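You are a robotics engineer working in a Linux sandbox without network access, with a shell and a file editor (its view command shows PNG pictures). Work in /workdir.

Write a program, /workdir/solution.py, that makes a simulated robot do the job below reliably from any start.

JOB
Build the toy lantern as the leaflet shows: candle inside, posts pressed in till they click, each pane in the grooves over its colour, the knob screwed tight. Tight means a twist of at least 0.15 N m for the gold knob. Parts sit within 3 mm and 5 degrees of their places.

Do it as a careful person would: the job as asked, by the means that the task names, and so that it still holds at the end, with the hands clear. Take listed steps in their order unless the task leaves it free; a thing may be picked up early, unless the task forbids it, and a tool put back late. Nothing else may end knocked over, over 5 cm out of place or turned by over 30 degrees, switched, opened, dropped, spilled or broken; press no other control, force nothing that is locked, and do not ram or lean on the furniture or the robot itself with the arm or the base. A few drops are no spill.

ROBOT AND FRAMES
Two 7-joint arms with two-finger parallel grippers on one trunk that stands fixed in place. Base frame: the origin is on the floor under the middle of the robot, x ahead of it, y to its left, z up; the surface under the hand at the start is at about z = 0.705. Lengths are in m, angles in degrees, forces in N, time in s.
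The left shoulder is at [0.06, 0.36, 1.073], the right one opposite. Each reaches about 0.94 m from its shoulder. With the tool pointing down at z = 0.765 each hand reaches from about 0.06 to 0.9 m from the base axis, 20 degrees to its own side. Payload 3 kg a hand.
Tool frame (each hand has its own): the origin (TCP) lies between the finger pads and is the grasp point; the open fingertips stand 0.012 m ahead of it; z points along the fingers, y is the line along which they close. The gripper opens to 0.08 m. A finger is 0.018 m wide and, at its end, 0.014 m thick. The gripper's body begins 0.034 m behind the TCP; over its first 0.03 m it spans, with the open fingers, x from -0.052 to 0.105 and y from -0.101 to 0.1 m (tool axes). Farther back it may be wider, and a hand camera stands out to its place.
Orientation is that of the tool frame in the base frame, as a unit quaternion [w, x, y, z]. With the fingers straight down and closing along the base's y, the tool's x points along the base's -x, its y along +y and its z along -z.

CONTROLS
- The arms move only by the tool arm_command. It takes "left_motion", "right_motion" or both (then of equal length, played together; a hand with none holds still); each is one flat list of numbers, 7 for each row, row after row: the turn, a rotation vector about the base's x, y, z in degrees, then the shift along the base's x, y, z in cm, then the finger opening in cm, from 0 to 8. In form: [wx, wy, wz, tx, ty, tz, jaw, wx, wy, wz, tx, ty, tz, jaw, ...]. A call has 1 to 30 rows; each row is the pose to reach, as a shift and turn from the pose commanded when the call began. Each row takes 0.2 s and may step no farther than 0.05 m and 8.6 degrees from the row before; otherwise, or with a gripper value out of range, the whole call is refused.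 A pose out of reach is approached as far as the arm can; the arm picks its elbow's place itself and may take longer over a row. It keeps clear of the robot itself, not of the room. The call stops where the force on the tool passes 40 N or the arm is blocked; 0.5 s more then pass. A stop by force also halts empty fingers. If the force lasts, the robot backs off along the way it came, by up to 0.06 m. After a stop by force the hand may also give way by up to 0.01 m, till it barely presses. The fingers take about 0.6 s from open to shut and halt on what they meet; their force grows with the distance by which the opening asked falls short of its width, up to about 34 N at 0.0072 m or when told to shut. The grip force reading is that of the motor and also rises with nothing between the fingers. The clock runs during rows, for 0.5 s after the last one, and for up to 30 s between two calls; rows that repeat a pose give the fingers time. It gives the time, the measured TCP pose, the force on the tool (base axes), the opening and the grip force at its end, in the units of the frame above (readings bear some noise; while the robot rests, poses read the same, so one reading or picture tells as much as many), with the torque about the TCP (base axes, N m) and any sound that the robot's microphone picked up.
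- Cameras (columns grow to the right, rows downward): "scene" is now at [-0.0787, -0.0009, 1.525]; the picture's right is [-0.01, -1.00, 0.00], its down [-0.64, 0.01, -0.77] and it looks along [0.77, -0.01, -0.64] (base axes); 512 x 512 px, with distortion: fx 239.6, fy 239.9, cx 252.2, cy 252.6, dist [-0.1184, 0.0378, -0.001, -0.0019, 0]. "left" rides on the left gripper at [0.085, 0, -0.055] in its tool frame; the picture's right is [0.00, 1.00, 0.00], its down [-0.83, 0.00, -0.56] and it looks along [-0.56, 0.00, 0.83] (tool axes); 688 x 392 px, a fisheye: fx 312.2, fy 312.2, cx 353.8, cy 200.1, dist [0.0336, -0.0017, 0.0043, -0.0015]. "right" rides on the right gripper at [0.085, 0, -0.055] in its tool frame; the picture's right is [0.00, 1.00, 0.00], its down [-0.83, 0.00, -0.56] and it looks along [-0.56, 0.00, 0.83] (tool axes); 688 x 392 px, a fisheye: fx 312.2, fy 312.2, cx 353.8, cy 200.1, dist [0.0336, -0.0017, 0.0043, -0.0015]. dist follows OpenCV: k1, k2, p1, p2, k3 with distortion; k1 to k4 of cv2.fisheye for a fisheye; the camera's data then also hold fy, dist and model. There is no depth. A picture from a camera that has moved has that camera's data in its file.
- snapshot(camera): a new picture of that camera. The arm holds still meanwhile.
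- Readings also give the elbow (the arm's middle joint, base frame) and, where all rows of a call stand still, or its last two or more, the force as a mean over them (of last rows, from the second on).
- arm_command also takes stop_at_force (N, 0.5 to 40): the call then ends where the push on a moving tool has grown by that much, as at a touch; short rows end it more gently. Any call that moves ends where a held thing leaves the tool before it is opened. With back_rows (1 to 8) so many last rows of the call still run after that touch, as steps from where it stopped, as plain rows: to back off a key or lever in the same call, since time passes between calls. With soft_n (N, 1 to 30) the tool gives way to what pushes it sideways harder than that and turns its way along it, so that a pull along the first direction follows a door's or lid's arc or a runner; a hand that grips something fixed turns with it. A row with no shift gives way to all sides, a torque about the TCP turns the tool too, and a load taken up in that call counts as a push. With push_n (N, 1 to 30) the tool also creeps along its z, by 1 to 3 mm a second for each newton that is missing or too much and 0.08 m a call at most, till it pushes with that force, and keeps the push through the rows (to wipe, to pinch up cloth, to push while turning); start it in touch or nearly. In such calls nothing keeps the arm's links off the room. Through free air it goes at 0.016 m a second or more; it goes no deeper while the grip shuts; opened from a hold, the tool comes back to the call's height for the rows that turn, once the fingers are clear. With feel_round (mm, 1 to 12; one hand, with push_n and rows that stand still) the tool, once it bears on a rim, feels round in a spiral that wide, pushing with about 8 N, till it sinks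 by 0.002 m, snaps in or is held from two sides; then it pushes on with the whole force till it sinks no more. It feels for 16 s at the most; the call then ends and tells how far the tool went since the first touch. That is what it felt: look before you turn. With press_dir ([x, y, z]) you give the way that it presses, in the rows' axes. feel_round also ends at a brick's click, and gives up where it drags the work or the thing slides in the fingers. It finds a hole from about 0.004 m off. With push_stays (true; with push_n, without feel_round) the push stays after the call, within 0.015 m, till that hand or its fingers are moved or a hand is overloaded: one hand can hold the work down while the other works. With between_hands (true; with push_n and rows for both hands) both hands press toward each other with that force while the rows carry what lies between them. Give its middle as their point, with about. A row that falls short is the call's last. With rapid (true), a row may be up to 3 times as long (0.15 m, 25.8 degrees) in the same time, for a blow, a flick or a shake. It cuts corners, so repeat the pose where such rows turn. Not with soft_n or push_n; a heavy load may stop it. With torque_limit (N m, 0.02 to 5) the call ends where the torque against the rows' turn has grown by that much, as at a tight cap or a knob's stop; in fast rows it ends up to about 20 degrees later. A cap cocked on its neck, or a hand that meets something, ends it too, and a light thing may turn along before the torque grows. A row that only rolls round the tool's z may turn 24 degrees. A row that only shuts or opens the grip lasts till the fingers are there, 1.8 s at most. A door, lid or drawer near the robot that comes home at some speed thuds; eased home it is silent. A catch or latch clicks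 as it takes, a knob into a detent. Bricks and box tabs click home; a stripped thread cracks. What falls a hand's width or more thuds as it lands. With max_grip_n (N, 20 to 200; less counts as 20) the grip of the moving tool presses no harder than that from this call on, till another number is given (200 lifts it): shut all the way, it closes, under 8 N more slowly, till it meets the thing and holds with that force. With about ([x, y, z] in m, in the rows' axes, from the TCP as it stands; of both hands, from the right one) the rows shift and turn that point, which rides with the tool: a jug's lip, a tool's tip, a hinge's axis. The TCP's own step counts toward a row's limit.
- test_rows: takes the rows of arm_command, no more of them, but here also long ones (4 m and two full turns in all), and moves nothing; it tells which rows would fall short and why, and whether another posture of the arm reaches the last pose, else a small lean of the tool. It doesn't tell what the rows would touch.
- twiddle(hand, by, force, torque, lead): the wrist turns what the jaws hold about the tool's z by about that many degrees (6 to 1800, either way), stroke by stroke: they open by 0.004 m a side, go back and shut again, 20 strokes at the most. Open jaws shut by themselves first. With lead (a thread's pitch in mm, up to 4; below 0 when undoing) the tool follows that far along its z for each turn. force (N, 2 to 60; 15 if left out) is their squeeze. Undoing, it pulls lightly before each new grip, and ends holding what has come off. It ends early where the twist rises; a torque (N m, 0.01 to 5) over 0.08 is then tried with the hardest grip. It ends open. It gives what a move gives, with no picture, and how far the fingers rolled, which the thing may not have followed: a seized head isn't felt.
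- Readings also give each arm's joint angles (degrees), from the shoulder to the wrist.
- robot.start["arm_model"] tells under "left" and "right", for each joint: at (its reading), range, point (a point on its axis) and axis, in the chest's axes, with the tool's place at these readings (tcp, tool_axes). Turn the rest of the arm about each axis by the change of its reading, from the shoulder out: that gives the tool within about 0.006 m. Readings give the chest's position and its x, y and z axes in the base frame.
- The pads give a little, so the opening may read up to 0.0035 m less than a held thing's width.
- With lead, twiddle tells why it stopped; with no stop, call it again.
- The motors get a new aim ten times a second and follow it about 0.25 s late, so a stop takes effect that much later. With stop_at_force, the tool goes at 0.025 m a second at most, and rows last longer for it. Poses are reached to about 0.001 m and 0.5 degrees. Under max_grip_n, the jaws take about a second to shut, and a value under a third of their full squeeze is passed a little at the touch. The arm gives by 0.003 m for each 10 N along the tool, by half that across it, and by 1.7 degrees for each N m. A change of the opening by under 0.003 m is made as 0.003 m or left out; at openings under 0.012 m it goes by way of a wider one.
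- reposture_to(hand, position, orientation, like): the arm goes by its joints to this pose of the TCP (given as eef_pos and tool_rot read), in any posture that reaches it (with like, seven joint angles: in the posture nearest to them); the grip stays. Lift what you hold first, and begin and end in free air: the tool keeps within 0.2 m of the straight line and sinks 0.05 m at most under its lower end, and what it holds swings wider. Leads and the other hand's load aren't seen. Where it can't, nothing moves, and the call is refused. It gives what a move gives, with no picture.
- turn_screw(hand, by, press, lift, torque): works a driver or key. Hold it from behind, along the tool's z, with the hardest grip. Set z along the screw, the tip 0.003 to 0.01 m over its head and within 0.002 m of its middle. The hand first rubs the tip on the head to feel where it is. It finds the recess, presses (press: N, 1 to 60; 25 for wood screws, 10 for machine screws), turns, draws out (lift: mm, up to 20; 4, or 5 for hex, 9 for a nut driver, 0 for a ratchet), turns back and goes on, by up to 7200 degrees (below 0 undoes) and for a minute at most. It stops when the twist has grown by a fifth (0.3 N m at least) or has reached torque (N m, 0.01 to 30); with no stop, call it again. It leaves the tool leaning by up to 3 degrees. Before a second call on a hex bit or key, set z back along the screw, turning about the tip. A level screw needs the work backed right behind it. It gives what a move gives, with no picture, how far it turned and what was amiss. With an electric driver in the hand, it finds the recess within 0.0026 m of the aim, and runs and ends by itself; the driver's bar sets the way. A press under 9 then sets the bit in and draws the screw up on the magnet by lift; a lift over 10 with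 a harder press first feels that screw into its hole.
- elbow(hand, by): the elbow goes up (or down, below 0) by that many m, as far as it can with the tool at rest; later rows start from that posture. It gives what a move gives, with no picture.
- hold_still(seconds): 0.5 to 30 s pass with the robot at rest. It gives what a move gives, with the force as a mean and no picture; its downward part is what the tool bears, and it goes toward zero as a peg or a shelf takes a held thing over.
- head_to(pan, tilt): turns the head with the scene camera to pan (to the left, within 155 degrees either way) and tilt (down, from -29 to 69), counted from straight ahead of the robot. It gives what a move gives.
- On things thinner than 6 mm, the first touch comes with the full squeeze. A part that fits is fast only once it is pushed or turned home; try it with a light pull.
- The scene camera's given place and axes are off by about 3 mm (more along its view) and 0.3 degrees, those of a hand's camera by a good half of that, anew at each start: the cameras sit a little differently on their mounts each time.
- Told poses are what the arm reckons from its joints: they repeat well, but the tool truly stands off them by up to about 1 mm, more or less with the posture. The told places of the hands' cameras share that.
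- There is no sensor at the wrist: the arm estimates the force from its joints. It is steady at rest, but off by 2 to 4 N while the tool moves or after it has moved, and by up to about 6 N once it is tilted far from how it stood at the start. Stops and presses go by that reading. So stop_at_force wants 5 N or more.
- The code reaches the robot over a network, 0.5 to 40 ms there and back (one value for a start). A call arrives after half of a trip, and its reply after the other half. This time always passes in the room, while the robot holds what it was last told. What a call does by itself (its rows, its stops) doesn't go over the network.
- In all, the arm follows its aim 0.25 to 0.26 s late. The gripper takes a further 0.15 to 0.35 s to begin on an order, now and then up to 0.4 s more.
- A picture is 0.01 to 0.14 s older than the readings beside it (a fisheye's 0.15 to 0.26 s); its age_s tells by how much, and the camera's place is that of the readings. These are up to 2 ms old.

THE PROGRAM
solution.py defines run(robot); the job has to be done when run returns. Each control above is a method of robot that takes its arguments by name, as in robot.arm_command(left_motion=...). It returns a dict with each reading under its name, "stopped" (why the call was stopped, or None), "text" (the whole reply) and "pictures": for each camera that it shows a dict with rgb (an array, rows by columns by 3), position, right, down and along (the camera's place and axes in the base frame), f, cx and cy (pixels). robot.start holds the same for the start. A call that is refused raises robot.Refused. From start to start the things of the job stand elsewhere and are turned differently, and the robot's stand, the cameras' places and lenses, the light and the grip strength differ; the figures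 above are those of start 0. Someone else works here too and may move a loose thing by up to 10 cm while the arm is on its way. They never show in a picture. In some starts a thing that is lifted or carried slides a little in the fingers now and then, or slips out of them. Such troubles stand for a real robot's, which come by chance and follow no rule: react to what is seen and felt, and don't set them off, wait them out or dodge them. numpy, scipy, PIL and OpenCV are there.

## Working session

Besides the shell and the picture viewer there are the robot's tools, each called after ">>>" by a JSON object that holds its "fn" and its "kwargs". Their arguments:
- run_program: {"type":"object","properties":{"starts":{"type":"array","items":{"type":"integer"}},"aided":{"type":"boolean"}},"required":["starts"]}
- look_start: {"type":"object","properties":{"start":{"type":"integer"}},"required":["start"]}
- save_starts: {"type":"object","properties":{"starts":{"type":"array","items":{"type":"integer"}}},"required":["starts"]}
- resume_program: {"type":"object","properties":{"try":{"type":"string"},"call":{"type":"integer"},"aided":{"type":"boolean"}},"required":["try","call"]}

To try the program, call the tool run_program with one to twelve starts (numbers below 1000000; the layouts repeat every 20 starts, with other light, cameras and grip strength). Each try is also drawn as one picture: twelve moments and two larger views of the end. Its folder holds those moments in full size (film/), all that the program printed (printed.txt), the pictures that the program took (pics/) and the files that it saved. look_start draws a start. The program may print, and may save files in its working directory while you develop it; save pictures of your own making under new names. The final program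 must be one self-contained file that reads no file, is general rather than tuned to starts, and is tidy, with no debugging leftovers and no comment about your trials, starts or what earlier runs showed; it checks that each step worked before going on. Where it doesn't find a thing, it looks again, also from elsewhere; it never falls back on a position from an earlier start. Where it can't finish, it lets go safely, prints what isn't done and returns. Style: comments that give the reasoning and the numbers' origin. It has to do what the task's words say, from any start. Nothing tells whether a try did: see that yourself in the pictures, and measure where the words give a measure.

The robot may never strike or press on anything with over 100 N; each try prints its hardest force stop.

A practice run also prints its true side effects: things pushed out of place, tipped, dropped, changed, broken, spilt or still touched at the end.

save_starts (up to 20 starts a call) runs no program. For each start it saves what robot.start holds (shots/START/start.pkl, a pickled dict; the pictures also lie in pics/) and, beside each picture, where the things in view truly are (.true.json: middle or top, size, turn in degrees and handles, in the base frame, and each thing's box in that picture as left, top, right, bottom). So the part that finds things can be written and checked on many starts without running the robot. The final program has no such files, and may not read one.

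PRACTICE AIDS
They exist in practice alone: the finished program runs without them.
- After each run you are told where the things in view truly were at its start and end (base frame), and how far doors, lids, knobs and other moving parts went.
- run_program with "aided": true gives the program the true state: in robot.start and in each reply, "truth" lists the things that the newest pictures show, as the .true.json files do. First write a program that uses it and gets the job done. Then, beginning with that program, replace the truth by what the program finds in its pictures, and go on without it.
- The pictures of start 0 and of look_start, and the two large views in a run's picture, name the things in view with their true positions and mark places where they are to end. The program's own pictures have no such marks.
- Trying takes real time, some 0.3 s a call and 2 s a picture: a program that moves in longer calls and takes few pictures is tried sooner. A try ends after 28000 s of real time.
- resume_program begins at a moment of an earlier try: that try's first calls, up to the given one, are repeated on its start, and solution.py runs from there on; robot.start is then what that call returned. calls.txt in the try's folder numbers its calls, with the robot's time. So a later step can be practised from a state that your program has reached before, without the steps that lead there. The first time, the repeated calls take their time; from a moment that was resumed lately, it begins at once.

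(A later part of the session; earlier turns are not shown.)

```bash
cd /workdir && cp -r src old/src_036 && cat dev/build.sh && wc -l src/*.py && cat src/a_geom.py src/b_parts.py
```

```text
#!/bin/bash
cd /workdir
if [ "$1" = final ]; then cat src/*.py > solution.py; else cat src/*.py dev/hooks.py $1 > solution.py; fi
python3 -m py_compile solution.py
  414 src/a_geom.py
   93 src/b_parts.py
  297 src/c_hand.py
  343 src/d_scene.py
  594 src/e_job.py
 1741 total
import contextlib
import functools
import itertools
from collections import Counter

import cv2
import numpy as np
from scipy.spatial import ConvexHull
from scipy.spatial.transform import Rotation

MM = 0.001
UP = np.array([0.0, 0.0, 1.0])
DOWN = np.diag([-1.0, 1.0, -1.0])  # the tool's axes with the fingers down, closing along y
TABLE_Z = 0.705
WOOD = (0.13, 0.36)  # log ratios red/green and green/blue of table and trays, against the gripper's grey
CAMERA_IN_TOOL = np.array([0.085, 0.0, -0.055])


# ---------------------------------------------------------------- poses (4 x 4 matrices)

def turn(x=0.0, y=0.0, z=0.0):
    """Rotation matrix of a rotation vector given in degrees."""
    return cv2.Rodrigues(np.radians([x, y, z]).astype(float))[0]


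def turn_of(rotation):
    """Rotation vector, in degrees, of a rotation matrix."""
    return Rotation.from_matrix(rotation).as_rotvec(degrees=True)


def pose(position=(0, 0, 0), rotation=np.eye(3)):
    matrix = np.eye(4)
    matrix[:3, :3] = rotation
    matrix[:3, 3] = position
    return matrix


def nudge(six):
    """Pose of three shifts (m) and three turns (degrees)."""
    return pose(six[:3], turn(*six[3:]))


def inverse(matrix):
    return pose(-matrix[:3, :3].T @ matrix[:3, 3], matrix[:3, :3].T)


def carry(matrix, points):
    return np.asarray(points, float) @ matrix[:3, :3].T + matrix[:3, 3]


def shifted(matrix, shift):
    """The pose moved along the base's axes."""
    return pose(matrix[:3, 3] + shift, matrix[:3, :3])


def yaw_of(matrix):
    return np.degrees(np.arctan2(matrix[1, 0], matrix[0, 0]))


def tilt_of(matrix):
    return np.degrees(np.arccos(np.clip(matrix[2, 2], -1, 1)))


def apart(one, other):
    """The distance between two poses, seen from above."""
    return np.linalg.norm((one - other)[:2, 3])


def alike(one, other, distance, degrees=np.inf):
    change = inverse(one) @ other
    return np.linalg.norm(change[:3, 3]) < distance and np.linalg.norm(turn_of(change[:3, :3])) < degrees


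def wrap(angle, period=360.0):
    return (angle + period / 2) % period - period / 2


def unit(vector):
    vector = np.asarray(vector, float)
    return vector / (np.linalg.norm(vector, axis=-1, keepdims=True) + 1e-12)


# ---------------------------------------------------------------- shapes

class Piece:
    """A convex piece of one colour, from its corner points in mm."""

    def __init__(self, colour, points):
        self.colour = colour
        self.points = np.asarray(points, float) * MM
        self.faces = np.unique(ConvexHull(self.points).equations.round(9), axis=0)

    def distance(self, points):
        """How far points lie outside the piece (below 0: inside); too short off its corners."""
        return (points @ self.faces[:, :3].T + self.faces[:, 3]).max(axis=-1)

    def blocks(self, eye, points, margin, beyond):
        """Which sight lines from eye to points pass through the piece, grown by margin.

        With beyond, a hit behind the point counts too."""
        normals = self.faces[:, :3]
        slack = margin - self.faces[:, 3] - normals @ eye
        rate = (points - eye) @ normals.T
        reach = slack / np.where(np.abs(rate) < 1e-12, 1e-12, rate)
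        enter = np.where(rate < 0, reach, 0).max(axis=1)
        leave = np.where(rate >= 0, reach, np.inf).min(axis=1)
        return (enter < leave) & (beyond | (enter < 1))


def box(colour, xs, ys, zs):
    return Piece(colour, [(x, y, z) for x in xs for y in ys for z in zs])


def lathe(colour, *rings):
    """A round piece through the given (radius, height) rings."""
    angles = np.linspace(0, 2 * np.pi, 32, endpoint=False)
    return Piece(colour, [(r * np.cos(a), r * np.sin(a), z) for r, z in rings for a in angles])


def fingers(opening):
    """Both fingers and the gripper's body in the tool frame, as things that hide the view."""
    pieces = [box("hand", (-52, 45), (-101, 101), (-64, -34))]
    for side in (-1, 1):
        y = opening / MM / 2
        pieces.append(box("hand", (-10, 10), (side * (y - 1), side * (y + 15)), (-12, 12.5)))
        pieces.append(Piece("hand", [(x, side * (y + dy), z) for x in (-12, 12) for dy, z in
                                     ((5, -8), (16, -2), (22, -36), (48, -36), (42, -20))]))
    return pieces


# ---------------------------------------------------------------- pictures

def ramp(value, low, high):
    return np.clip((value - low) / (high - low), 0, 1)


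class View:
    """One picture of a hand's camera, with the lens and the camera's told place."""

    def __init__(self, picture, opening, mount):
        axes = np.array([picture["right"], picture["down"], picture["along"]], float).T
        self.told = pose(picture["position"], Rotation.from_matrix(axes).as_matrix())
        self.focal = np.array([picture["f"], picture["fy"]], float)
        self.centre = np.array([picture["cx"], picture["cy"]], float)
        self.lens = np.array(picture["dist"], float)
        self.set_mount(mount)
        self.tool = self.told @ inverse(TOLD_MOUNT)
        self.hand = [(piece, self.tool) for piece in fingers(opening)]
        # The gripper's grey body fills the two lower corners of every picture: dividing by it
        # takes out exposure and colour cast.
        rgb = picture["rgb"].astype(np.float32) + 2
        grey = np.median(np.concatenate([rgb[-14:-2, 30:70], rgb[-14:-2, -58:-28]], 1), (0, 1))
        self.rgb = cv2.GaussianBlur(rgb / grey.astype(np.float32), (0, 0), 0.6)
        self.rgb *= self.tint()
        self.masks = {}

    def tint(self):
        """The factors that give the table's wood its usual colour: a window's light may fall on it
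        and not on the gripper."""
        steps = np.linspace(-0.25, 0.25, 41)
        points = np.dstack(np.meshgrid(self.eye[0] + steps, self.eye[1] + steps, [TABLE_Z])).reshape(-1, 3)
        pixels = self.project(points)
        logs = np.log(sample(self.rgb, pixels[None])[0][self.within(pixels) & ~self.hidden(points, ())])
        off = -np.diff(logs, axis=1) - WOOD
        off = off[(np.linalg.norm(off, axis=1) < 0.3) & (logs.max(axis=1) > -1.1)]
        red, blue = np.median(off, axis=0) if len(off) > 50 else (0, 0)
        return np.exp([-red, 0, blue]).astype(np.float32)

    def set_mount(self, mount):
        self.camera = self.told @ nudge(mount)
        self.eye = self.camera[:3, 3]

    def mask(self, colour):
        """How much (0 to 1) each pixel is of this colour.

        The limits, in log ratios, run halfway between the wood and each paint."""
        if colour not in self.masks:
            logs = np.log(cv2.GaussianBlur(self.rgb, (0, 0), 0.7))
            rg, gb = logs[..., 0] - logs[..., 1], logs[..., 1] - logs[..., 2]
            light = logs.max(axis=2)
            lit = ramp(light, -1.7, -1.3)
            if colour == "red":
                mask = ramp(rg - 0.6 * gb, 0.12, 0.32) * lit
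            elif colour == "yellow":
                mask = ramp(gb, 0.58, 0.78) * ramp(rg, -0.15, 0) * ramp(rg, 0.75, 0.55) * lit
            elif colour == "green":
                mask = ramp(rg, -0.2, -0.45) * ramp(gb, 0.15, 0.35) * lit
            elif colour == "white":
                mask = ramp(gb + rg, 0.40, 0.27) * ramp(gb, -0.3, -0.15) * ramp(light, -1, -0.7)
            elif colour == "black":  # darker than all round it: shaded wood is as dark as a post's glossy side
                around = cv2.morphologyEx(light, cv2.MORPH_CLOSE, np.ones((61, 61)))
                mask = ramp(around - light, 0.2, 1.1) * ramp(np.hypot(rg, gb), 1.0, 0.75)
            else:  # a pane: red and yellow, the one printed on the other
                mask = np.maximum(self.mask("red"), ramp(gb + rg, 0.85, 1.05) * ramp(rg, -0.15, 0) * lit)
            self.masks[colour] = mask.astype(np.float32)
        return self.masks[colour]

    def project(self, points, camera=None):
        """Pixels of base-frame points (cv2.fisheye's model)."""
        camera = self.camera if camera is None else camera
        local = (np.asarray(points, float) - camera[:3, 3]) @ camera[:3, :3]
        radius = np.hypot(local[..., 0], local[..., 1]) + 1e-12
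        angle = np.minimum(np.arctan2(radius, local[..., 2]), 1.5)
        bent = angle * np.polyval([*self.lens[::-1], 1], angle ** 2)
        return local[..., :2] * (bent / radius)[..., None] * self.focal + self.centre

    def within(self, pixels, border=4):
        """Which pixels lie in the picture and inside the lens's dark rim (1.08 f from the middle)."""
        height, width = self.rgb.shape[:2]
        inside = (pixels > border).all(-1) & (pixels < np.array([width, height]) - 1 - border).all(-1)
        return inside & (np.linalg.norm((pixels - self.centre) / self.focal, axis=-1) < 1.08)

    def hidden(self, points, others, colour=None):
        """Which points are hidden by the hand or other pieces, or lie before their own colour."""
        result = np.zeros(len(points), bool)
        for piece, place in [*self.hand, *others]:
            back = inverse(place)
            same = piece.colour == colour
            result |= piece.blocks(carry(back, self.eye), carry(back, points), 0.5 * MM, same)
        return result


def sample(image, pixels):
    pixels = pixels.astype(np.float32)
    return cv2.remap(image, pixels[..., 0], pixels[..., 1], cv2.INTER_LINEAR,
                     borderMode=cv2.BORDER_REPLICATE)


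# The hand cameras look 34.17 degrees (0.5617 : 0.8273) off the tool's z, toward the fingers.
TOLD_MOUNT = pose(CAMERA_IN_TOOL, turn(y=-34.17) @ turn(z=90))


# ---------------------------------------------------------------- fitting shapes to pictures

def outline(view, piece, place, spacing=3.0):
    """Points on the piece's outline (own frame), their pixels and outward directions."""
    world = carry(place, piece.points)
    sight = unit(world - view.eye)
    ahead = unit(sight.mean(axis=0))
    across = unit(np.cross(ahead, view.camera[:3, 1]))
    flat = sight @ np.array([across, np.cross(ahead, across)]).T / np.maximum(sight @ ahead, 0.05)[:, None]
    ring = cv2.convexHull((flat * 1000).astype(np.float32), returnPoints=False)[:, 0]
    ring = np.append(ring, ring[0])
    along = np.append(0, np.cumsum(np.linalg.norm(np.diff(sight[ring], axis=0), axis=1)))
    stops = np.linspace(0, along[-1], int(np.clip(along[-1] * view.focal[0] / spacing, 12, 150)), endpoint=False)
    edge = np.searchsorted(along, stops, side="right") - 1
    share = ((stops - along[edge]) / np.diff(along)[edge])[:, None]
    start, end = piece.points[ring[edge]], piece.points[ring[edge + 1]]
    points = start + share * (end - start)
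    pixels = view.project(carry(place, points))
    tangent = unit(view.project(carry(place, points + 0.01 * (end - start))) - pixels)
    normal = tangent[:, ::-1] * [1, -1]
    inward = view.project(carry(place, points + 0.01 * (piece.points.mean(axis=0) - points))) - pixels
    normal *= -np.sign((normal * inward).sum(axis=1))[:, None]
    return points, pixels, normal


def match_edges(view, shape, place, reach, others):
    """For each visible outline point, the nearby pixel where its colour really ends."""
    found = []
    steps = np.arange(-reach - 3.5, reach + 3.6, 0.5)
    for piece in shape:
        if piece.colour is None:
            continue
        points, pixels, normal = outline(view, piece, place)
        rest = [(other, place) for other in shape if other is not piece]
        keep = view.within(pixels) & ~view.hidden(carry(place, points), [*rest, *others], piece.colour)
        if not keep.any():
            continue
        points, pixels, normal = points[keep], pixels[keep], normal[keep]
        line = pixels[:, None] + steps[:, None] * normal[:, None]
        side = (normal[:, ::-1] * [1, -1])[:, None]
        colours = sum(sample(view.rgb, line + k * side) for k in (-1, 0, 1)) / 3
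        inside = sample(view.mask(piece.colour), line)
        slope = np.linalg.norm(colours[:, 2:] - colours[:, :-2], axis=2)[:, 5:-5]
        own = np.maximum(inside[:, 1:-13], inside[:, 4:-10])
        beyond = np.minimum(inside[:, 10:-4], inside[:, 13:-1])
        peak = (slope[:, 1:-1] >= slope[:, :-2]) & (slope[:, 1:-1] > slope[:, 2:])
        change = np.maximum(own - beyond, 0)
        merit = peak * change * slope[:, 1:-1] * np.exp(-0.7 * (steps[7:-7] / reach) ** 2)
        rows, best = np.arange(len(points)), merit.argmax(axis=1)
        before, top, after = (slope[rows, best + k] for k in range(3))
        fine = np.clip(0.5 * (before - after) / np.minimum(before - 2 * top + after, -1e-9), -1, 1)
        offset = steps[7:-7][best] + 0.5 * fine
        good = (merit[rows, best] > 0) & (change[rows, best] > 0.3)
        found.append(np.column_stack([points, pixels + offset[:, None] * normal, normal, good]))
    return np.concatenate(found) if found else np.zeros((0, 8))


def misses(view, edges, place, camera=None):
    """Distances in pixels, across the outline, from the model's points to the edges found."""
    return ((view.project(carry(place, edges[:, :3]), camera) - edges[:, 3:5]) * edges[:, 5:7]).sum(axis=1)


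def robust_solve(residuals, x, spread, scale):
    """Gauss-Newton with Cauchy weights; spread is each unknown's expected size (0 fixes it).

    Neighbouring edge points err together, so each counts as if it were 1 px uncertain."""
    free = np.flatnonzero(spread)
    x = x.copy()
    for _ in range(4):
        now = residuals(x)
        slopes = np.column_stack([(residuals(x + 1e-3 * spread * (np.arange(len(x)) == k)) - now) * 1e3
                                  for k in free])
        weighted = slopes.T / (1 + (now / scale) ** 2)
        x[free] -= spread[free] * np.linalg.solve(weighted @ slopes + np.eye(len(free)),
                                                  weighted @ now + x[free] / spread[free])
    return x


def fit(shape, guess, views, spread, reaches=(12, 6, 3, 2), others=()):
    """Refine a pose on the pictures' edges. Returns it with the share of the outline that fits.

    spread: how far the guess may be off along (mm) and about (degrees) the part's own axes."""
    spread = np.array(spread, float) * [MM, MM, MM, 1, 1, 1]
    x = np.zeros(6)
    for reach in reaches:
        every = [match_edges(view, shape, guess @ nudge(x), reach, others) for view in views]
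        edges = [each[each[:, 7] > 0] for each in every]
        if sum(map(len, edges)) < 8:
            return guess, 0.0

        def residuals(six):
            place = guess @ nudge(six)
            return np.concatenate([misses(view, each, place) for view, each in zip(views, edges)])

        x = robust_solve(residuals, x, spread, reach / 4)
    return guess @ nudge(x), (np.abs(residuals(x)) < 1.2).sum() / sum(map(len, every))


# ---------------------------------------------------------------- searching

GRID = 4 * MM  # three to four pixels in the pictures taken from survey height
TABLE_CELLS = np.arange(0.20, 0.86, GRID), np.arange(-0.66, 0.70, GRID)


def sighted(view):
    """The pixels that show the room, not the gripper or the lens's rim."""
    height, width = view.rgb.shape[:2]
    free = view.within(np.dstack(np.meshgrid(np.arange(width), np.arange(height))), 1).astype(np.float32)
    for piece, place in view.hand:
        cv2.fillPoly(free, [outline(view, piece, place)[1].round().astype(np.int32)], 0)
    return free


def cast(views, colour, heights):
    """How much of this colour the views show, in the mean, in each cell over the table at these heights."""
    cells = np.dstack(np.meshgrid(*TABLE_CELLS, [0.0], indexing="ij")).reshape(*map(len, TABLE_CELLS), 3)
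    total, seen = np.zeros((2, *cells.shape[:2], len(heights)), np.float32)
    for view in views:
        clear = sighted(view)
        for level, height in enumerate(heights):
            pixels = view.project(cells + height * UP)
            weight = sample(clear, pixels)
            total[..., level] += weight * sample(view.mask(colour), pixels)
            seen[..., level] += weight
    return total / np.maximum(seen, 1)


def candidates(shape, views, height, rotations, count):
    """The poses at this height that look most like the shape, best first.

    The views' colours are cast onto level slices through the shape; a pose scores by how much
    more of the right colour lies inside the shape than in a band round it."""
    steps = np.arange(-24, 25) * GRID  # wide enough for the square roof's corners
    stencil = np.dstack(np.meshgrid(steps, steps, [0.0], indexing="ij")).reshape(49, 49, 3)
    scores = np.zeros((len(rotations), *map(len, TABLE_CELLS)), np.float32)
    colours = {piece.colour for piece in shape} - {None}
    for colour in colours:
        pieces = [piece for piece in shape if piece.colour == colour]
        tall = np.concatenate([piece.points for piece in pieces]) @ rotations[0][2]
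        levels = np.linspace(tall.min(), tall.max(), int(np.clip(np.ptp(tall) / (6 * MM), 1, 5)) + 2)[1:-1]
        slices = np.moveaxis(cast(views, colour, height + levels), 2, 0)
        for score, rotation in zip(scores, rotations):
            gap = np.array([np.min([piece.distance((stencil + level * UP) @ rotation) for piece in pieces], axis=0)
                            for level in levels])
            inside, band = gap < 1.5 * MM, (gap > 4 * MM) & (gap < 12 * MM)
            for picture, kernel in zip(slices, inside / inside.sum() - band / band.sum()):
                score += cv2.filter2D(picture, -1, kernel / len(colours), borderType=cv2.BORDER_CONSTANT)
    best, which = scores.max(axis=0), scores.argmax(axis=0)
    peaks = np.argwhere((best == cv2.dilate(best, np.ones((11, 11)))) & (best > 0.08))
    peaks = sorted(map(tuple, peaks), key=lambda peak: -best[peak])[:count]
    return [pose([TABLE_CELLS[0][i], TABLE_CELLS[1][j], height], rotations[which[i, j]]) for i, j in peaks]


def tumbled(piece, views, earlier, known, count):
    """Like candidates, for a block at any tilt and up to 0.14 m over the table.

    Only colour counts that the earlier views didn't show and that isn't one of the known pieces.
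    Of 2000 random turns one lies within about 8 degrees of the block's."""
    margin = 24  # cells, enough for half a pane's diagonal and its band
    now, before = (cast(each, piece.colour, TABLE_Z + GRID * np.arange(35)) ** 2 for each in (views, earlier))
    volume = np.pad(np.maximum(now - before, 0), margin)
    seeds = 2 * np.argwhere(cv2.blur(volume, (5, 5))[::2, ::2, ::2] > 0.15)
    centres = np.array([TABLE_CELLS[0][0], TABLE_CELLS[1][0], TABLE_Z]) + (seeds - margin) * GRID
    middle, half = piece.points.mean(axis=0), np.ptp(piece.points, axis=0) / 2
    random = np.random.default_rng(0)
    points = random.uniform(-1, 1, (4000, 3)) * (half + 12 * MM)
    points = points[(np.abs(points) > half - 10 * MM).sum(axis=1) > 1]  # near the edges: a print covers the middle
    gap = piece.distance(points + middle)
    points = np.concatenate([points[gap < 0][:50], points[gap > 6 * MM][:70]])
    weights = np.repeat([1 / 50, -1 / 70], [50, 70]).astype(np.float32)
    strides = np.array(volume.strides) // volume.itemsize
    rotations = Rotation.from_quat(random.normal(size=(2000, 4))).as_matrix()
    scores = np.array([volume.take((seeds @ strides)[:, None] + (points @ each.T / GRID).round().astype(int) @ strides)
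                       @ weights for each in rotations])
    best, which, places = scores.max(axis=0), scores.argmax(axis=0), []
    for other, place in known:
        best[other.distance(carry(inverse(place), centres)) < 3 * MM] = 0
    while len(places) < count and best.max(initial=0) > 0.08:
        seed = best.argmax()
        places.append(pose(centres[seed], rotations[which[seed]]) @ pose(-middle))
        best[np.linalg.norm(centres - centres[seed], axis=1) < 15 * MM] = 0
    return places


# ---------------------------------------------------------------- the parts
# Sizes in mm, measured in calibrated close-up pictures. Each part's origin is the middle of the
# face that it stands on (the base's: of its top face), with z up.

TRAY_Z = TABLE_Z + 5 * MM
BASE_Z = TABLE_Z + 24 * MM
RACK_Z = TABLE_Z + 21 * MM
CORNERS = [(-1, -1), (1, -1), (1, 1), (-1, 1)]


class Kind:
    """A kind of part and how it is handled. Lengths are given in mm.

    period: the turn about z after which it looks the same (0: round); floors: heights that it may
    stand at; grasp: the TCP's height over its origin; width: between the shut fingers; lean: how far
    the tool can lean against it without touching it elsewhere; entry: its height over its seat at
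    which it meets its hole, groove or rod; short: how far over its seat it is let go."""

    def __init__(self, name, shape, period=0, floors=(TABLE_Z, TRAY_Z), grasp=0, width=0, lean=60, entry=0, short=0):
        self.name, self.shape, self.period, self.floors, self.lean = name, shape, period, floors, lean
        self.grasp, self.width, self.entry, self.short = grasp * MM, width * MM, entry * MM, short * MM
        self.points = np.concatenate([piece.points for piece in shape])
        self.top = self.points[:, 2].max()
        self.middle = pose(shape[0].points[:, 2].max() / 2 * UP)
        self.twins = (self,)  # the kinds of the same shape

    def cloud(self):
        """Points throughout its first piece."""
        piece = self.shape[0]
        points = np.random.default_rng(0).uniform(piece.points.min(axis=0), piece.points.max(axis=0), (1000, 3))
        return points[piece.distance(points) < 0]


BASE = Kind("base", [piece for s in (-1, 1) for piece in (box("red", (-30, 30), (s * 31, s * 53), (0, 0.01)),
                                                          box("yellow", (s * 31, s * 53), (-30, 30), (0, 0.01)))]
            + [box(None, (-60, 60), (-60, 60), (-24, -3)), lathe(None, (22.5, 0), (22.5, 6))],
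            period=180, floors=(BASE_Z,))
CANDLE = Kind("candle", [lathe("white", (18, 0), (18, 28.5), (16.7, 29.7)),
                         lathe("yellow", (2.5, 30), (4.6, 35), (0.5, 48))], grasp=22, width=35.5, entry=6)
POST = Kind("post", [box("black", (-8.8, 8.8), (-8.8, 8.8), (0.2, 99.8)), lathe(None, (3.5, 100), (3.5, 108)),
                     box(None, (-4.5, 4.5), (-4.5, 4.5), (-12, 0))],
            period=90, floors=(RACK_Z,), grasp=82, width=18, lean=45, entry=12)
RED_PANE, YELLOW_PANE = (Kind(colour + " pane", [box("pane", (-36.5, 36.5), (-2, 2), (0, 98))], period=180,
                              floors=(TRAY_Z,), grasp=80, width=4, lean=30, entry=100)
                         for colour in ("red", "yellow"))
ROOF = Kind("square roof", [Piece("red", [(a * r, b * r, z) for a, b in CORNERS for r, z in ((62, 0), (62, 10), (15, 30))]),
                            lathe("red", (15, 30), (15, 42)), lathe(None, (4, 42), (4, 97))],
            period=90, grasp=70, width=8, lean=30, entry=8)
# The rod's tip would meet the gripper before the bead is home: it slides the last 8 mm by itself.
BEAD = Kind("bead", [lathe("green", (12, 0), (14, 2), (14, 14), (12, 16))], grasp=16, width=27, entry=55, short=8)
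ROUND_ROOF = Kind("round roof", [lathe("red", (38, 3), (12, 18)), lathe("red", (12, 18), (12, 28))],
                  grasp=32, width=23, lean=45, entry=39)
KNOB = Kind("knob", [lathe("yellow", (13.8, 0), (13.8, 14), (11, 19), (7.5, 21.5), (3, 23))],
            grasp=14, width=27.5, entry=11)
PANES = RED_PANE.twins = YELLOW_PANE.twins = (RED_PANE, YELLOW_PANE)


def seat(x, y, z, yaw=0):
    return pose(np.array([x, y, z]) * MM, turn(z=yaw))


# The leaflet's steps in its order, each with the part's place on the base. The base's red fields
# lie at its y = 42 and -42 mm, the yellow ones at its x.
STEPS = [(CANDLE, seat(0, 0, 0)),
         *[(POST, seat(42 * a, 42 * b, 0)) for a, b in CORNERS],
         (RED_PANE, seat(0, 42, 0)), (RED_PANE, seat(0, -42, 0)),
         (YELLOW_PANE, seat(42, 0, 0, 90)), (YELLOW_PANE, seat(-42, 0, 0, 90)),
         (ROOF, seat(0, 0, 100)), (BEAD, seat(0, 0, 142)), (ROUND_ROOF, seat(0, 0, 158)), (KNOB, seat(0, 0, 186))]


def tray(middle):
    """The rim of a tray (300 x 270 mm, 17 mm high) round this middle."""
    x, y = middle
    return [box(None, (x + s * 130, x + s * 135), (y - 150, y + 150), (0, 17)) for s in (-1, 1)] + \
           [box(None, (x - 135, x + 135), (y + s * 145, y + s * 150), (0, 17)) for s in (-1, 1)]


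# Each tray with its rack, from the middle of the row of parts that stands in it.
POST_TRAY = tray((-60, 0)) + [box(None, (-20, 20), (-118, 118), (0, 20))]
PANE_TRAY = tray((0, -80)) + [box(None, (x - 8, x + 8), (-32, 32), (0, 23)) for x in (-90, -30, 30, 90)]
# The leaflet, 420 mm wide, leans back on its stand by 28 degrees; from the middle of its lower edge.
LEAFLET = [Piece("white", [(x + 0.53 * z, y, z) for x in (0, 2) for y in (-210, 210) for z in (0, 265)])]


def moved(shape, place):
    """The shape's pieces, set at this pose."""
    return [Piece(piece.colour, carry(place, piece.points) / MM) for piece in shape]


def placed(shape, place):
    return [(piece, place) for piece in shape]
```

```bash
cd /workdir && cat src/c_hand.py
```

```text
# ---------------------------------------------------------------- moving

class Slipped(Exception):
    """The part is no longer in the fingers of the hand that is named."""


class GiveUp(Exception):
    """The job can't be finished; the message says why."""


class FellShort(GiveUp):
    """The arm could not get to where it was sent."""

    def __init__(self, hand):
        super().__init__(f"the {hand.name} arm can't get to where it is needed")


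# How far from the shoulder, seen from above, the wrist is at ease. Nearer, the elbow folds up to
# its stop (at 0.30 m) when the wrist passes shoulder height; at 0.80 m the arm is straight.
NEAREST, FARTHEST, STRETCHED = 0.345, 0.765, 0.80
TOO_MUCH = 5000  # trouble, as counted further down, that rules a grasp out


class Hand:
    """One arm with its gripper and camera. Poses are the tool's, in the base frame."""

    def __init__(self, robot, name):
        self.robot, self.name = robot, name
        self.side = 1 if name == "left" else -1
        self.middle = -75 * self.side  # the yaw in the middle of the last joint's range
        self.mount = np.zeros(6)  # how the camera truly sits against its told place
        self.jaw = 0.08
        self.holds = None  # the grasp on the part in the fingers
        self.grip = None  # that part's pose in the tool frame
        self.clicked = False  # whether a click was heard since this was last cleared
        self.avoided = []  # poses that didn't work out, each with the distance to keep from it
        self.twists = []  # every reading of the torque about the vertical
        self.usual = list(robot.start[name + "_joint angles"])  # elbow up
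        self.take_in(robot.start)

    def take_in(self, reply):
        w, x, y, z = reply[self.name + "_tool_rot"]
        self.now = pose(reply[self.name + "_eef_pos"], Rotation.from_quat([x, y, z, w]).as_matrix())
        self.force = np.array(reply[self.name + "_ft_force"])
        self.twists.append(reply[self.name + "_torque"][2])
        self.width = reply[self.name + "_grip_width"]
        self.elbow = np.array(reply[self.name + "_elbow"])
        self.halted = bool(reply.get("stopped")) or "out of reach" in reply["text"]
        self.listen(reply)
        if self.holds and self.width < self.holds.width / 3:
            self.holds = None
            raise Slipped(self)

    def listen(self, reply):
        self.clicked |= "snap" in reply["text"] or "click" in reply["text"]

    def avoid(self, tool, distance=0.12):
        """Note a pose that was out of reach or blocked, so that others are preferred to it."""
        self.avoided.append((tool, distance))

    def load(self):
        """The pieces of the part in the fingers, as (piece, pose)."""
        return placed(self.holds.kind.shape, self.now @ self.grip) if self.holds else []

    def yaw(self, tool):
        """The tool's turn about the vertical (0: camera toward the robot), without a jump
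        within the last joint's range."""
        closing = tool[:3, 1]
        return self.middle + wrap(np.degrees(np.arctan2(-closing[0], closing[1])) - self.middle)

    def outward(self, tool, shoulder=1):
        """From the own shoulder (-1: the other) to the wrist, 0.21 m behind the TCP, seen from above."""
        return (carry(tool, -0.21 * UP) - [0.06, 0.36 * self.side * shoulder, 0]) * [1, 1, 0]

    def intruding(self, tool):
        """The trouble of working on the other hand's side, which may well reach the same part."""
        inward = -self.side * tool[1, 3]
        return 200 * (inward > 0.03) + 100 * inward

    def eased(self, tool, least=NEAREST, most=FARTHEST):
        """The pose, shifted toward the shoulder or away from it as far as the arm needs."""
        outward = self.outward(tool)
        distance = np.linalg.norm(outward)
        return shifted(tool, unit(outward) * (np.clip(distance, least, most) - distance))

    def motion(self, poses):
        """These poses as the rows of a call. A turn runs on past 180 degrees without a jump."""
        rows, last = [], np.zeros(3)
        for each in poses:
            short = turn_of(each[:3, :3] @ self.now[:3, :3].T)
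            last = min(short, short - 360 * unit(short), key=lambda way: np.linalg.norm(way - last))
            rows += [*last, *(100 * (each[:3, 3] - self.now[:3, 3])), 100 * self.jaw]
        return {self.name + "_motion": [round(float(value), 4) for value in rows]}

    def play(self, poses, **options):
        """One arm_command through these poses, a row each. Pushes go straight down."""
        if "push_n" in options and tilt_of(self.now) < 178:
            options["press_dir"] = [0, 0, -1]
        self.take_in(self.robot.arm_command(**self.motion(poses), **options))

    def line(self, start, end, step):
        """Poses from start to end, at most step and 8 degrees apart: straight, but round the shoulder."""
        swing = self.yaw(end) - self.yaw(start)
        lean = turn_of((turn(z=swing) @ start[:3, :3]).T @ end[:3, :3])
        least = min(NEAREST, *np.linalg.norm([self.outward(start), self.outward(end)], axis=1))
        for count in itertools.count(int((abs(swing) + np.linalg.norm(lean)) / 8) + 1):
            poses = [pose(start[:3, 3] + s * (end - start)[:3, 3], turn(z=s * swing) @ start[:3, :3] @ turn(*(s * lean)))
                     for s in np.linspace(0, 1, count + 1)]
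            poses = [self.eased(each, least, np.inf) for each in poses]
            if np.linalg.norm(np.diff(poses, axis=0)[:, :3, 3], axis=1).max() <= step or count > 100:
                return poses[1:]

    def path(self, targets, step=0.04):
        return [each for start, end in zip((self.now, *targets), targets) for each in self.line(start, end, step)]

    def reaches(self, *targets):
        """Whether the arm can go through the targets, asked without moving."""
        poses = self.path(targets)
        poses = poses[::-((len(poses) + 29) // 30)][::-1]  # a test takes 30 rows too, but longer ones
        return "fall short" not in self.robot.test_rows(**self.motion(poses))["text"]

    def reposture(self, tool):
        """By the joints to this pose in free air, with the elbow up."""
        x, y, z, w = Rotation.from_matrix(tool[:3, :3]).as_quat()
        with contextlib.suppress(self.robot.Refused):
            self.take_in(self.robot.reposture_to(hand=self.name, position=tool[:3, 3].tolist(),
                                                 orientation=[w, x, y, z], like=self.usual))

    def go(self, *targets, step=0.04, rest=0, **options):
        """Through the targets, then so many rows at rest. Tells whether the tool got there."""
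        poses = self.path(targets, step) + [targets[-1]] * rest
        # A call takes 30 rows, and its turns must stay well under 180 degrees.
        for chunk in np.array_split(np.array(poses), (len(poses) + 19) // 20):
            self.play(chunk, **options)
            if self.halted:
                return False
        return True

    def rise(self, height, **options):
        return self.go(shifted(self.now, height * UP), step=8 * MM, **options)

    def unload(self):
        """Take back a push, which leaves the arm's aim 0.55 mm deeper for each newton."""
        self.rise(MM + max(self.force[2], 0) * 0.55 * MM)

    def sink(self, target, force=5, **options):
        """Down to the target, slowly, unless the tool touches something. Tells whether it got there."""
        return self.go(target, step=(2 if force <= 5 else 5) * MM, stop_at_force=force, **options)

    def roll(self, degrees, step=23, **options):
        """Turn about the vertical on the spot. Returns how far the tool really turned."""
        start, left = self.yaw(self.now), degrees
        while abs(left) > 0.5:
            part = np.clip(left, -25 * step, 25 * step).clip(-160, 160)
            shares = np.arange(1, np.ceil(abs(part) / step) + 1) / np.ceil(abs(part) / step)
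            left -= part
            self.play([pose(self.now[:3, 3], turn(z=s * part) @ self.now[:3, :3]) for s in shares], **options)
            if self.halted:
                break
        return self.yaw(self.now) - start

    def set_jaw(self, opening):
        self.jaw = opening
        self.play([self.now])

    def look(self):
        reply = self.robot.snapshot(camera=self.name)
        self.listen(reply)
        view = View(reply["pictures"][self.name], self.width, self.mount)
        self.now = view.tool  # told ten times finer than in the readings
        return view


def tool_at(position, yaw, lean=0):
    """The tool pointing down, or leaning about its closing line (above 0: away from its camera)."""
    return pose(position, turn(z=yaw) @ turn(y=lean) @ DOWN)


def at_height(tool, z):
    return shifted(tool, (z - tool[2, 3]) * UP)


def backed(tool, z):
    """The tool drawn back along its own axis to this height, so that it keeps its target in view."""
    return shifted(tool, tool[:3, 2] * (z - tool[2, 3]) / tool[2, 2])


def drawn(tool, z):
    """The tool at this height, moved as steeply as it can be while a part slides between its fingers."""
    way = UP - tool[2, 1] * tool[:3, 1]
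    return shifted(tool, way * (z - tool[2, 3]) / way[2])


def calibrate(hand, views, base):
    """Find how the hand's camera really sits, from views of the base with the tool turned.

    The cameras sit about 2 mm and 0.2 degrees off; the base lies level on the table."""
    edges = []
    for view in views:
        place, _ = fit(BASE.shape, base, [view], (10, 10, 5, 1, 1, 5))
        found = match_edges(view, BASE.shape, place, 2, ())
        edges.append(found[found[:, 7] > 0])
    base = pose([*base[:2, 3], BASE_Z], turn(z=yaw_of(base)))

    def residuals(x):
        return np.concatenate([misses(view, each, base @ nudge(x[:6]), view.told @ nudge(x[6:]))
                               for view, each in zip(views, edges)])

    x = np.zeros(12)
    spread = np.array([10 * MM, 10 * MM, 0.7 * MM, 0.1, 0.1, 5, 2 * MM, 2 * MM, 2 * MM, 0.2, 0.2, 0.2])
    for scale in (5, 1, 0.5):
        x = robust_solve(residuals, x, spread, scale)
    hand.mount = x[6:]
    return base @ nudge(x[:6]), np.mean(np.abs(residuals(x)) < 1)


# ---------------------------------------------------------------- keeping clear

def hand_boxes(shut, opened):
    """Gripper, its motor, camera, wrist, and the fingers on their way between two openings, as x, y and z
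    ranges in mm (tool frame)."""
    boxes = [((-32, 32), (-102, 102), (-70, -34)), ((-54, -20), (-19, 19), (-85, -44)),
             ((30, 113), (-16, 16), (-85, -48)), ((-50, 50), (-50, 50), (-130, -110)),
             ((-88, 88), (-88, 88), (-190, -180))]
    inner, outer = shut / MM / 2, opened / MM / 2
    for side in (-1, 1):
        boxes += [((-10, 10), (side * inner, side * (outer + 14)), (-10, 12)),
                  ((-12, 12), (side * inner, side * (outer + 27)), (-34, -10))]
    return boxes


@functools.cache
def hand_points(shut, opened):
    """Points 7 mm apart throughout those boxes."""
    return MM * np.concatenate([np.stack(np.meshgrid(*[np.linspace(a, b, int(abs(b - a) / 7) + 2) for a, b in each]),
                                         axis=-1).reshape(-1, 3) for each in hand_boxes(shut, opened)])


class Relief:
    """How high things stand round a point of the table, in 2 mm cells."""

    def __init__(self, things, middle):
        self.corner = middle[:2] - 0.3
        self.heights = np.full((300, 300), TABLE_Z, np.float32)
        for piece, place in things:
            points = carry(place, piece.points)
            covered = cv2.fillConvexPoly(np.zeros((300, 300), np.uint8), cv2.convexHull(self.cells(points)), 1)
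            rows, columns = np.nonzero(covered)
            faces = piece.faces @ inverse(place)
            faces = faces[faces[:, 2] > 0.2]  # those that look upward; steeper ones count as walls
            tops = -((np.column_stack([columns, rows]) * 2 * MM + self.corner) @ faces[:, :2].T + faces[:, 3]) / faces[:, 2]
            self.heights[rows, columns] = np.maximum(self.heights[rows, columns], tops.min(axis=1, initial=points[:, 2].max()))
        self.grown = {}

    def cells(self, points):
        return ((points[:, :2] - self.corner) / (2 * MM)).round().astype(np.int32)

    def touched(self, points, margin):
        """Which points would touch something if they were off sideways by so many mm."""
        if margin not in self.grown:
            disc = cv2.getStructuringElement(cv2.MORPH_ELLIPSE, (margin + 1, margin + 1))
            self.grown[margin] = cv2.dilate(self.heights, disc)
        columns, rows = self.cells(points).clip(0, 299).T
        return points[:, 2] < self.grown[margin][rows, columns] + 1.5 * MM

    def room(self, points):
        """How many mm (up to 16) the points may be off sideways and still clear everything, or None."""
        return next((margin for margin in (16, 10, 6, 2, 0) if not self.touched(points, margin).any()), None)

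    def open_ways(self, points):
        """The level shifts, up to 0.12 m, on which these points meet nothing that they don't touch already."""
        points = points[~self.touched(points, 0)]
        for yaw in range(0, 360, 15):
            for length in range(3, 121, 3):
                way = length * MM * turn(z=yaw)[:, 0]
                if self.touched(points + way, 0).any():
                    break
                if length in (15, 30, 54, 84, 120):
                    yield way


def trouble(hand, tool, grasp, relief, liked=None):
    """How awkward it is to sink to this pose from above, in degrees of wrist turn.

    Best is a pose with room round it, within easy reach, upright and near the yaw liked (else with
    the camera toward the robot)."""
    yaw = hand.yaw(tool)
    own, other = (np.linalg.norm(hand.outward(tool, shoulder)) for shoulder in (1, -1))
    room = relief.room(carry(tool, hand_points(grasp.width, grasp.opening)))
    crowding = {16: 0, 10: 60, 6: 160, 2: 400, 0: TOO_MUCH, None: np.inf}[room]
    strain = abs(yaw - (hand.middle / 3 if liked is None else liked)) + 1000 * (abs(yaw - hand.middle) > 150)
    reach = 25 * max(NEAREST - min(own, other), own - FARTHEST, 0) / MM + TOO_MUCH * (own > STRETCHED)
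    failed = any(alike(tool, at_height(each, tool[2, 3]), distance, 40) for each, distance in hand.avoided)
    lean = 180 - tilt_of(tool)
    return crowding + strain + reach + 10 * lean + lean ** 2 / 20 + 2000 * failed
```

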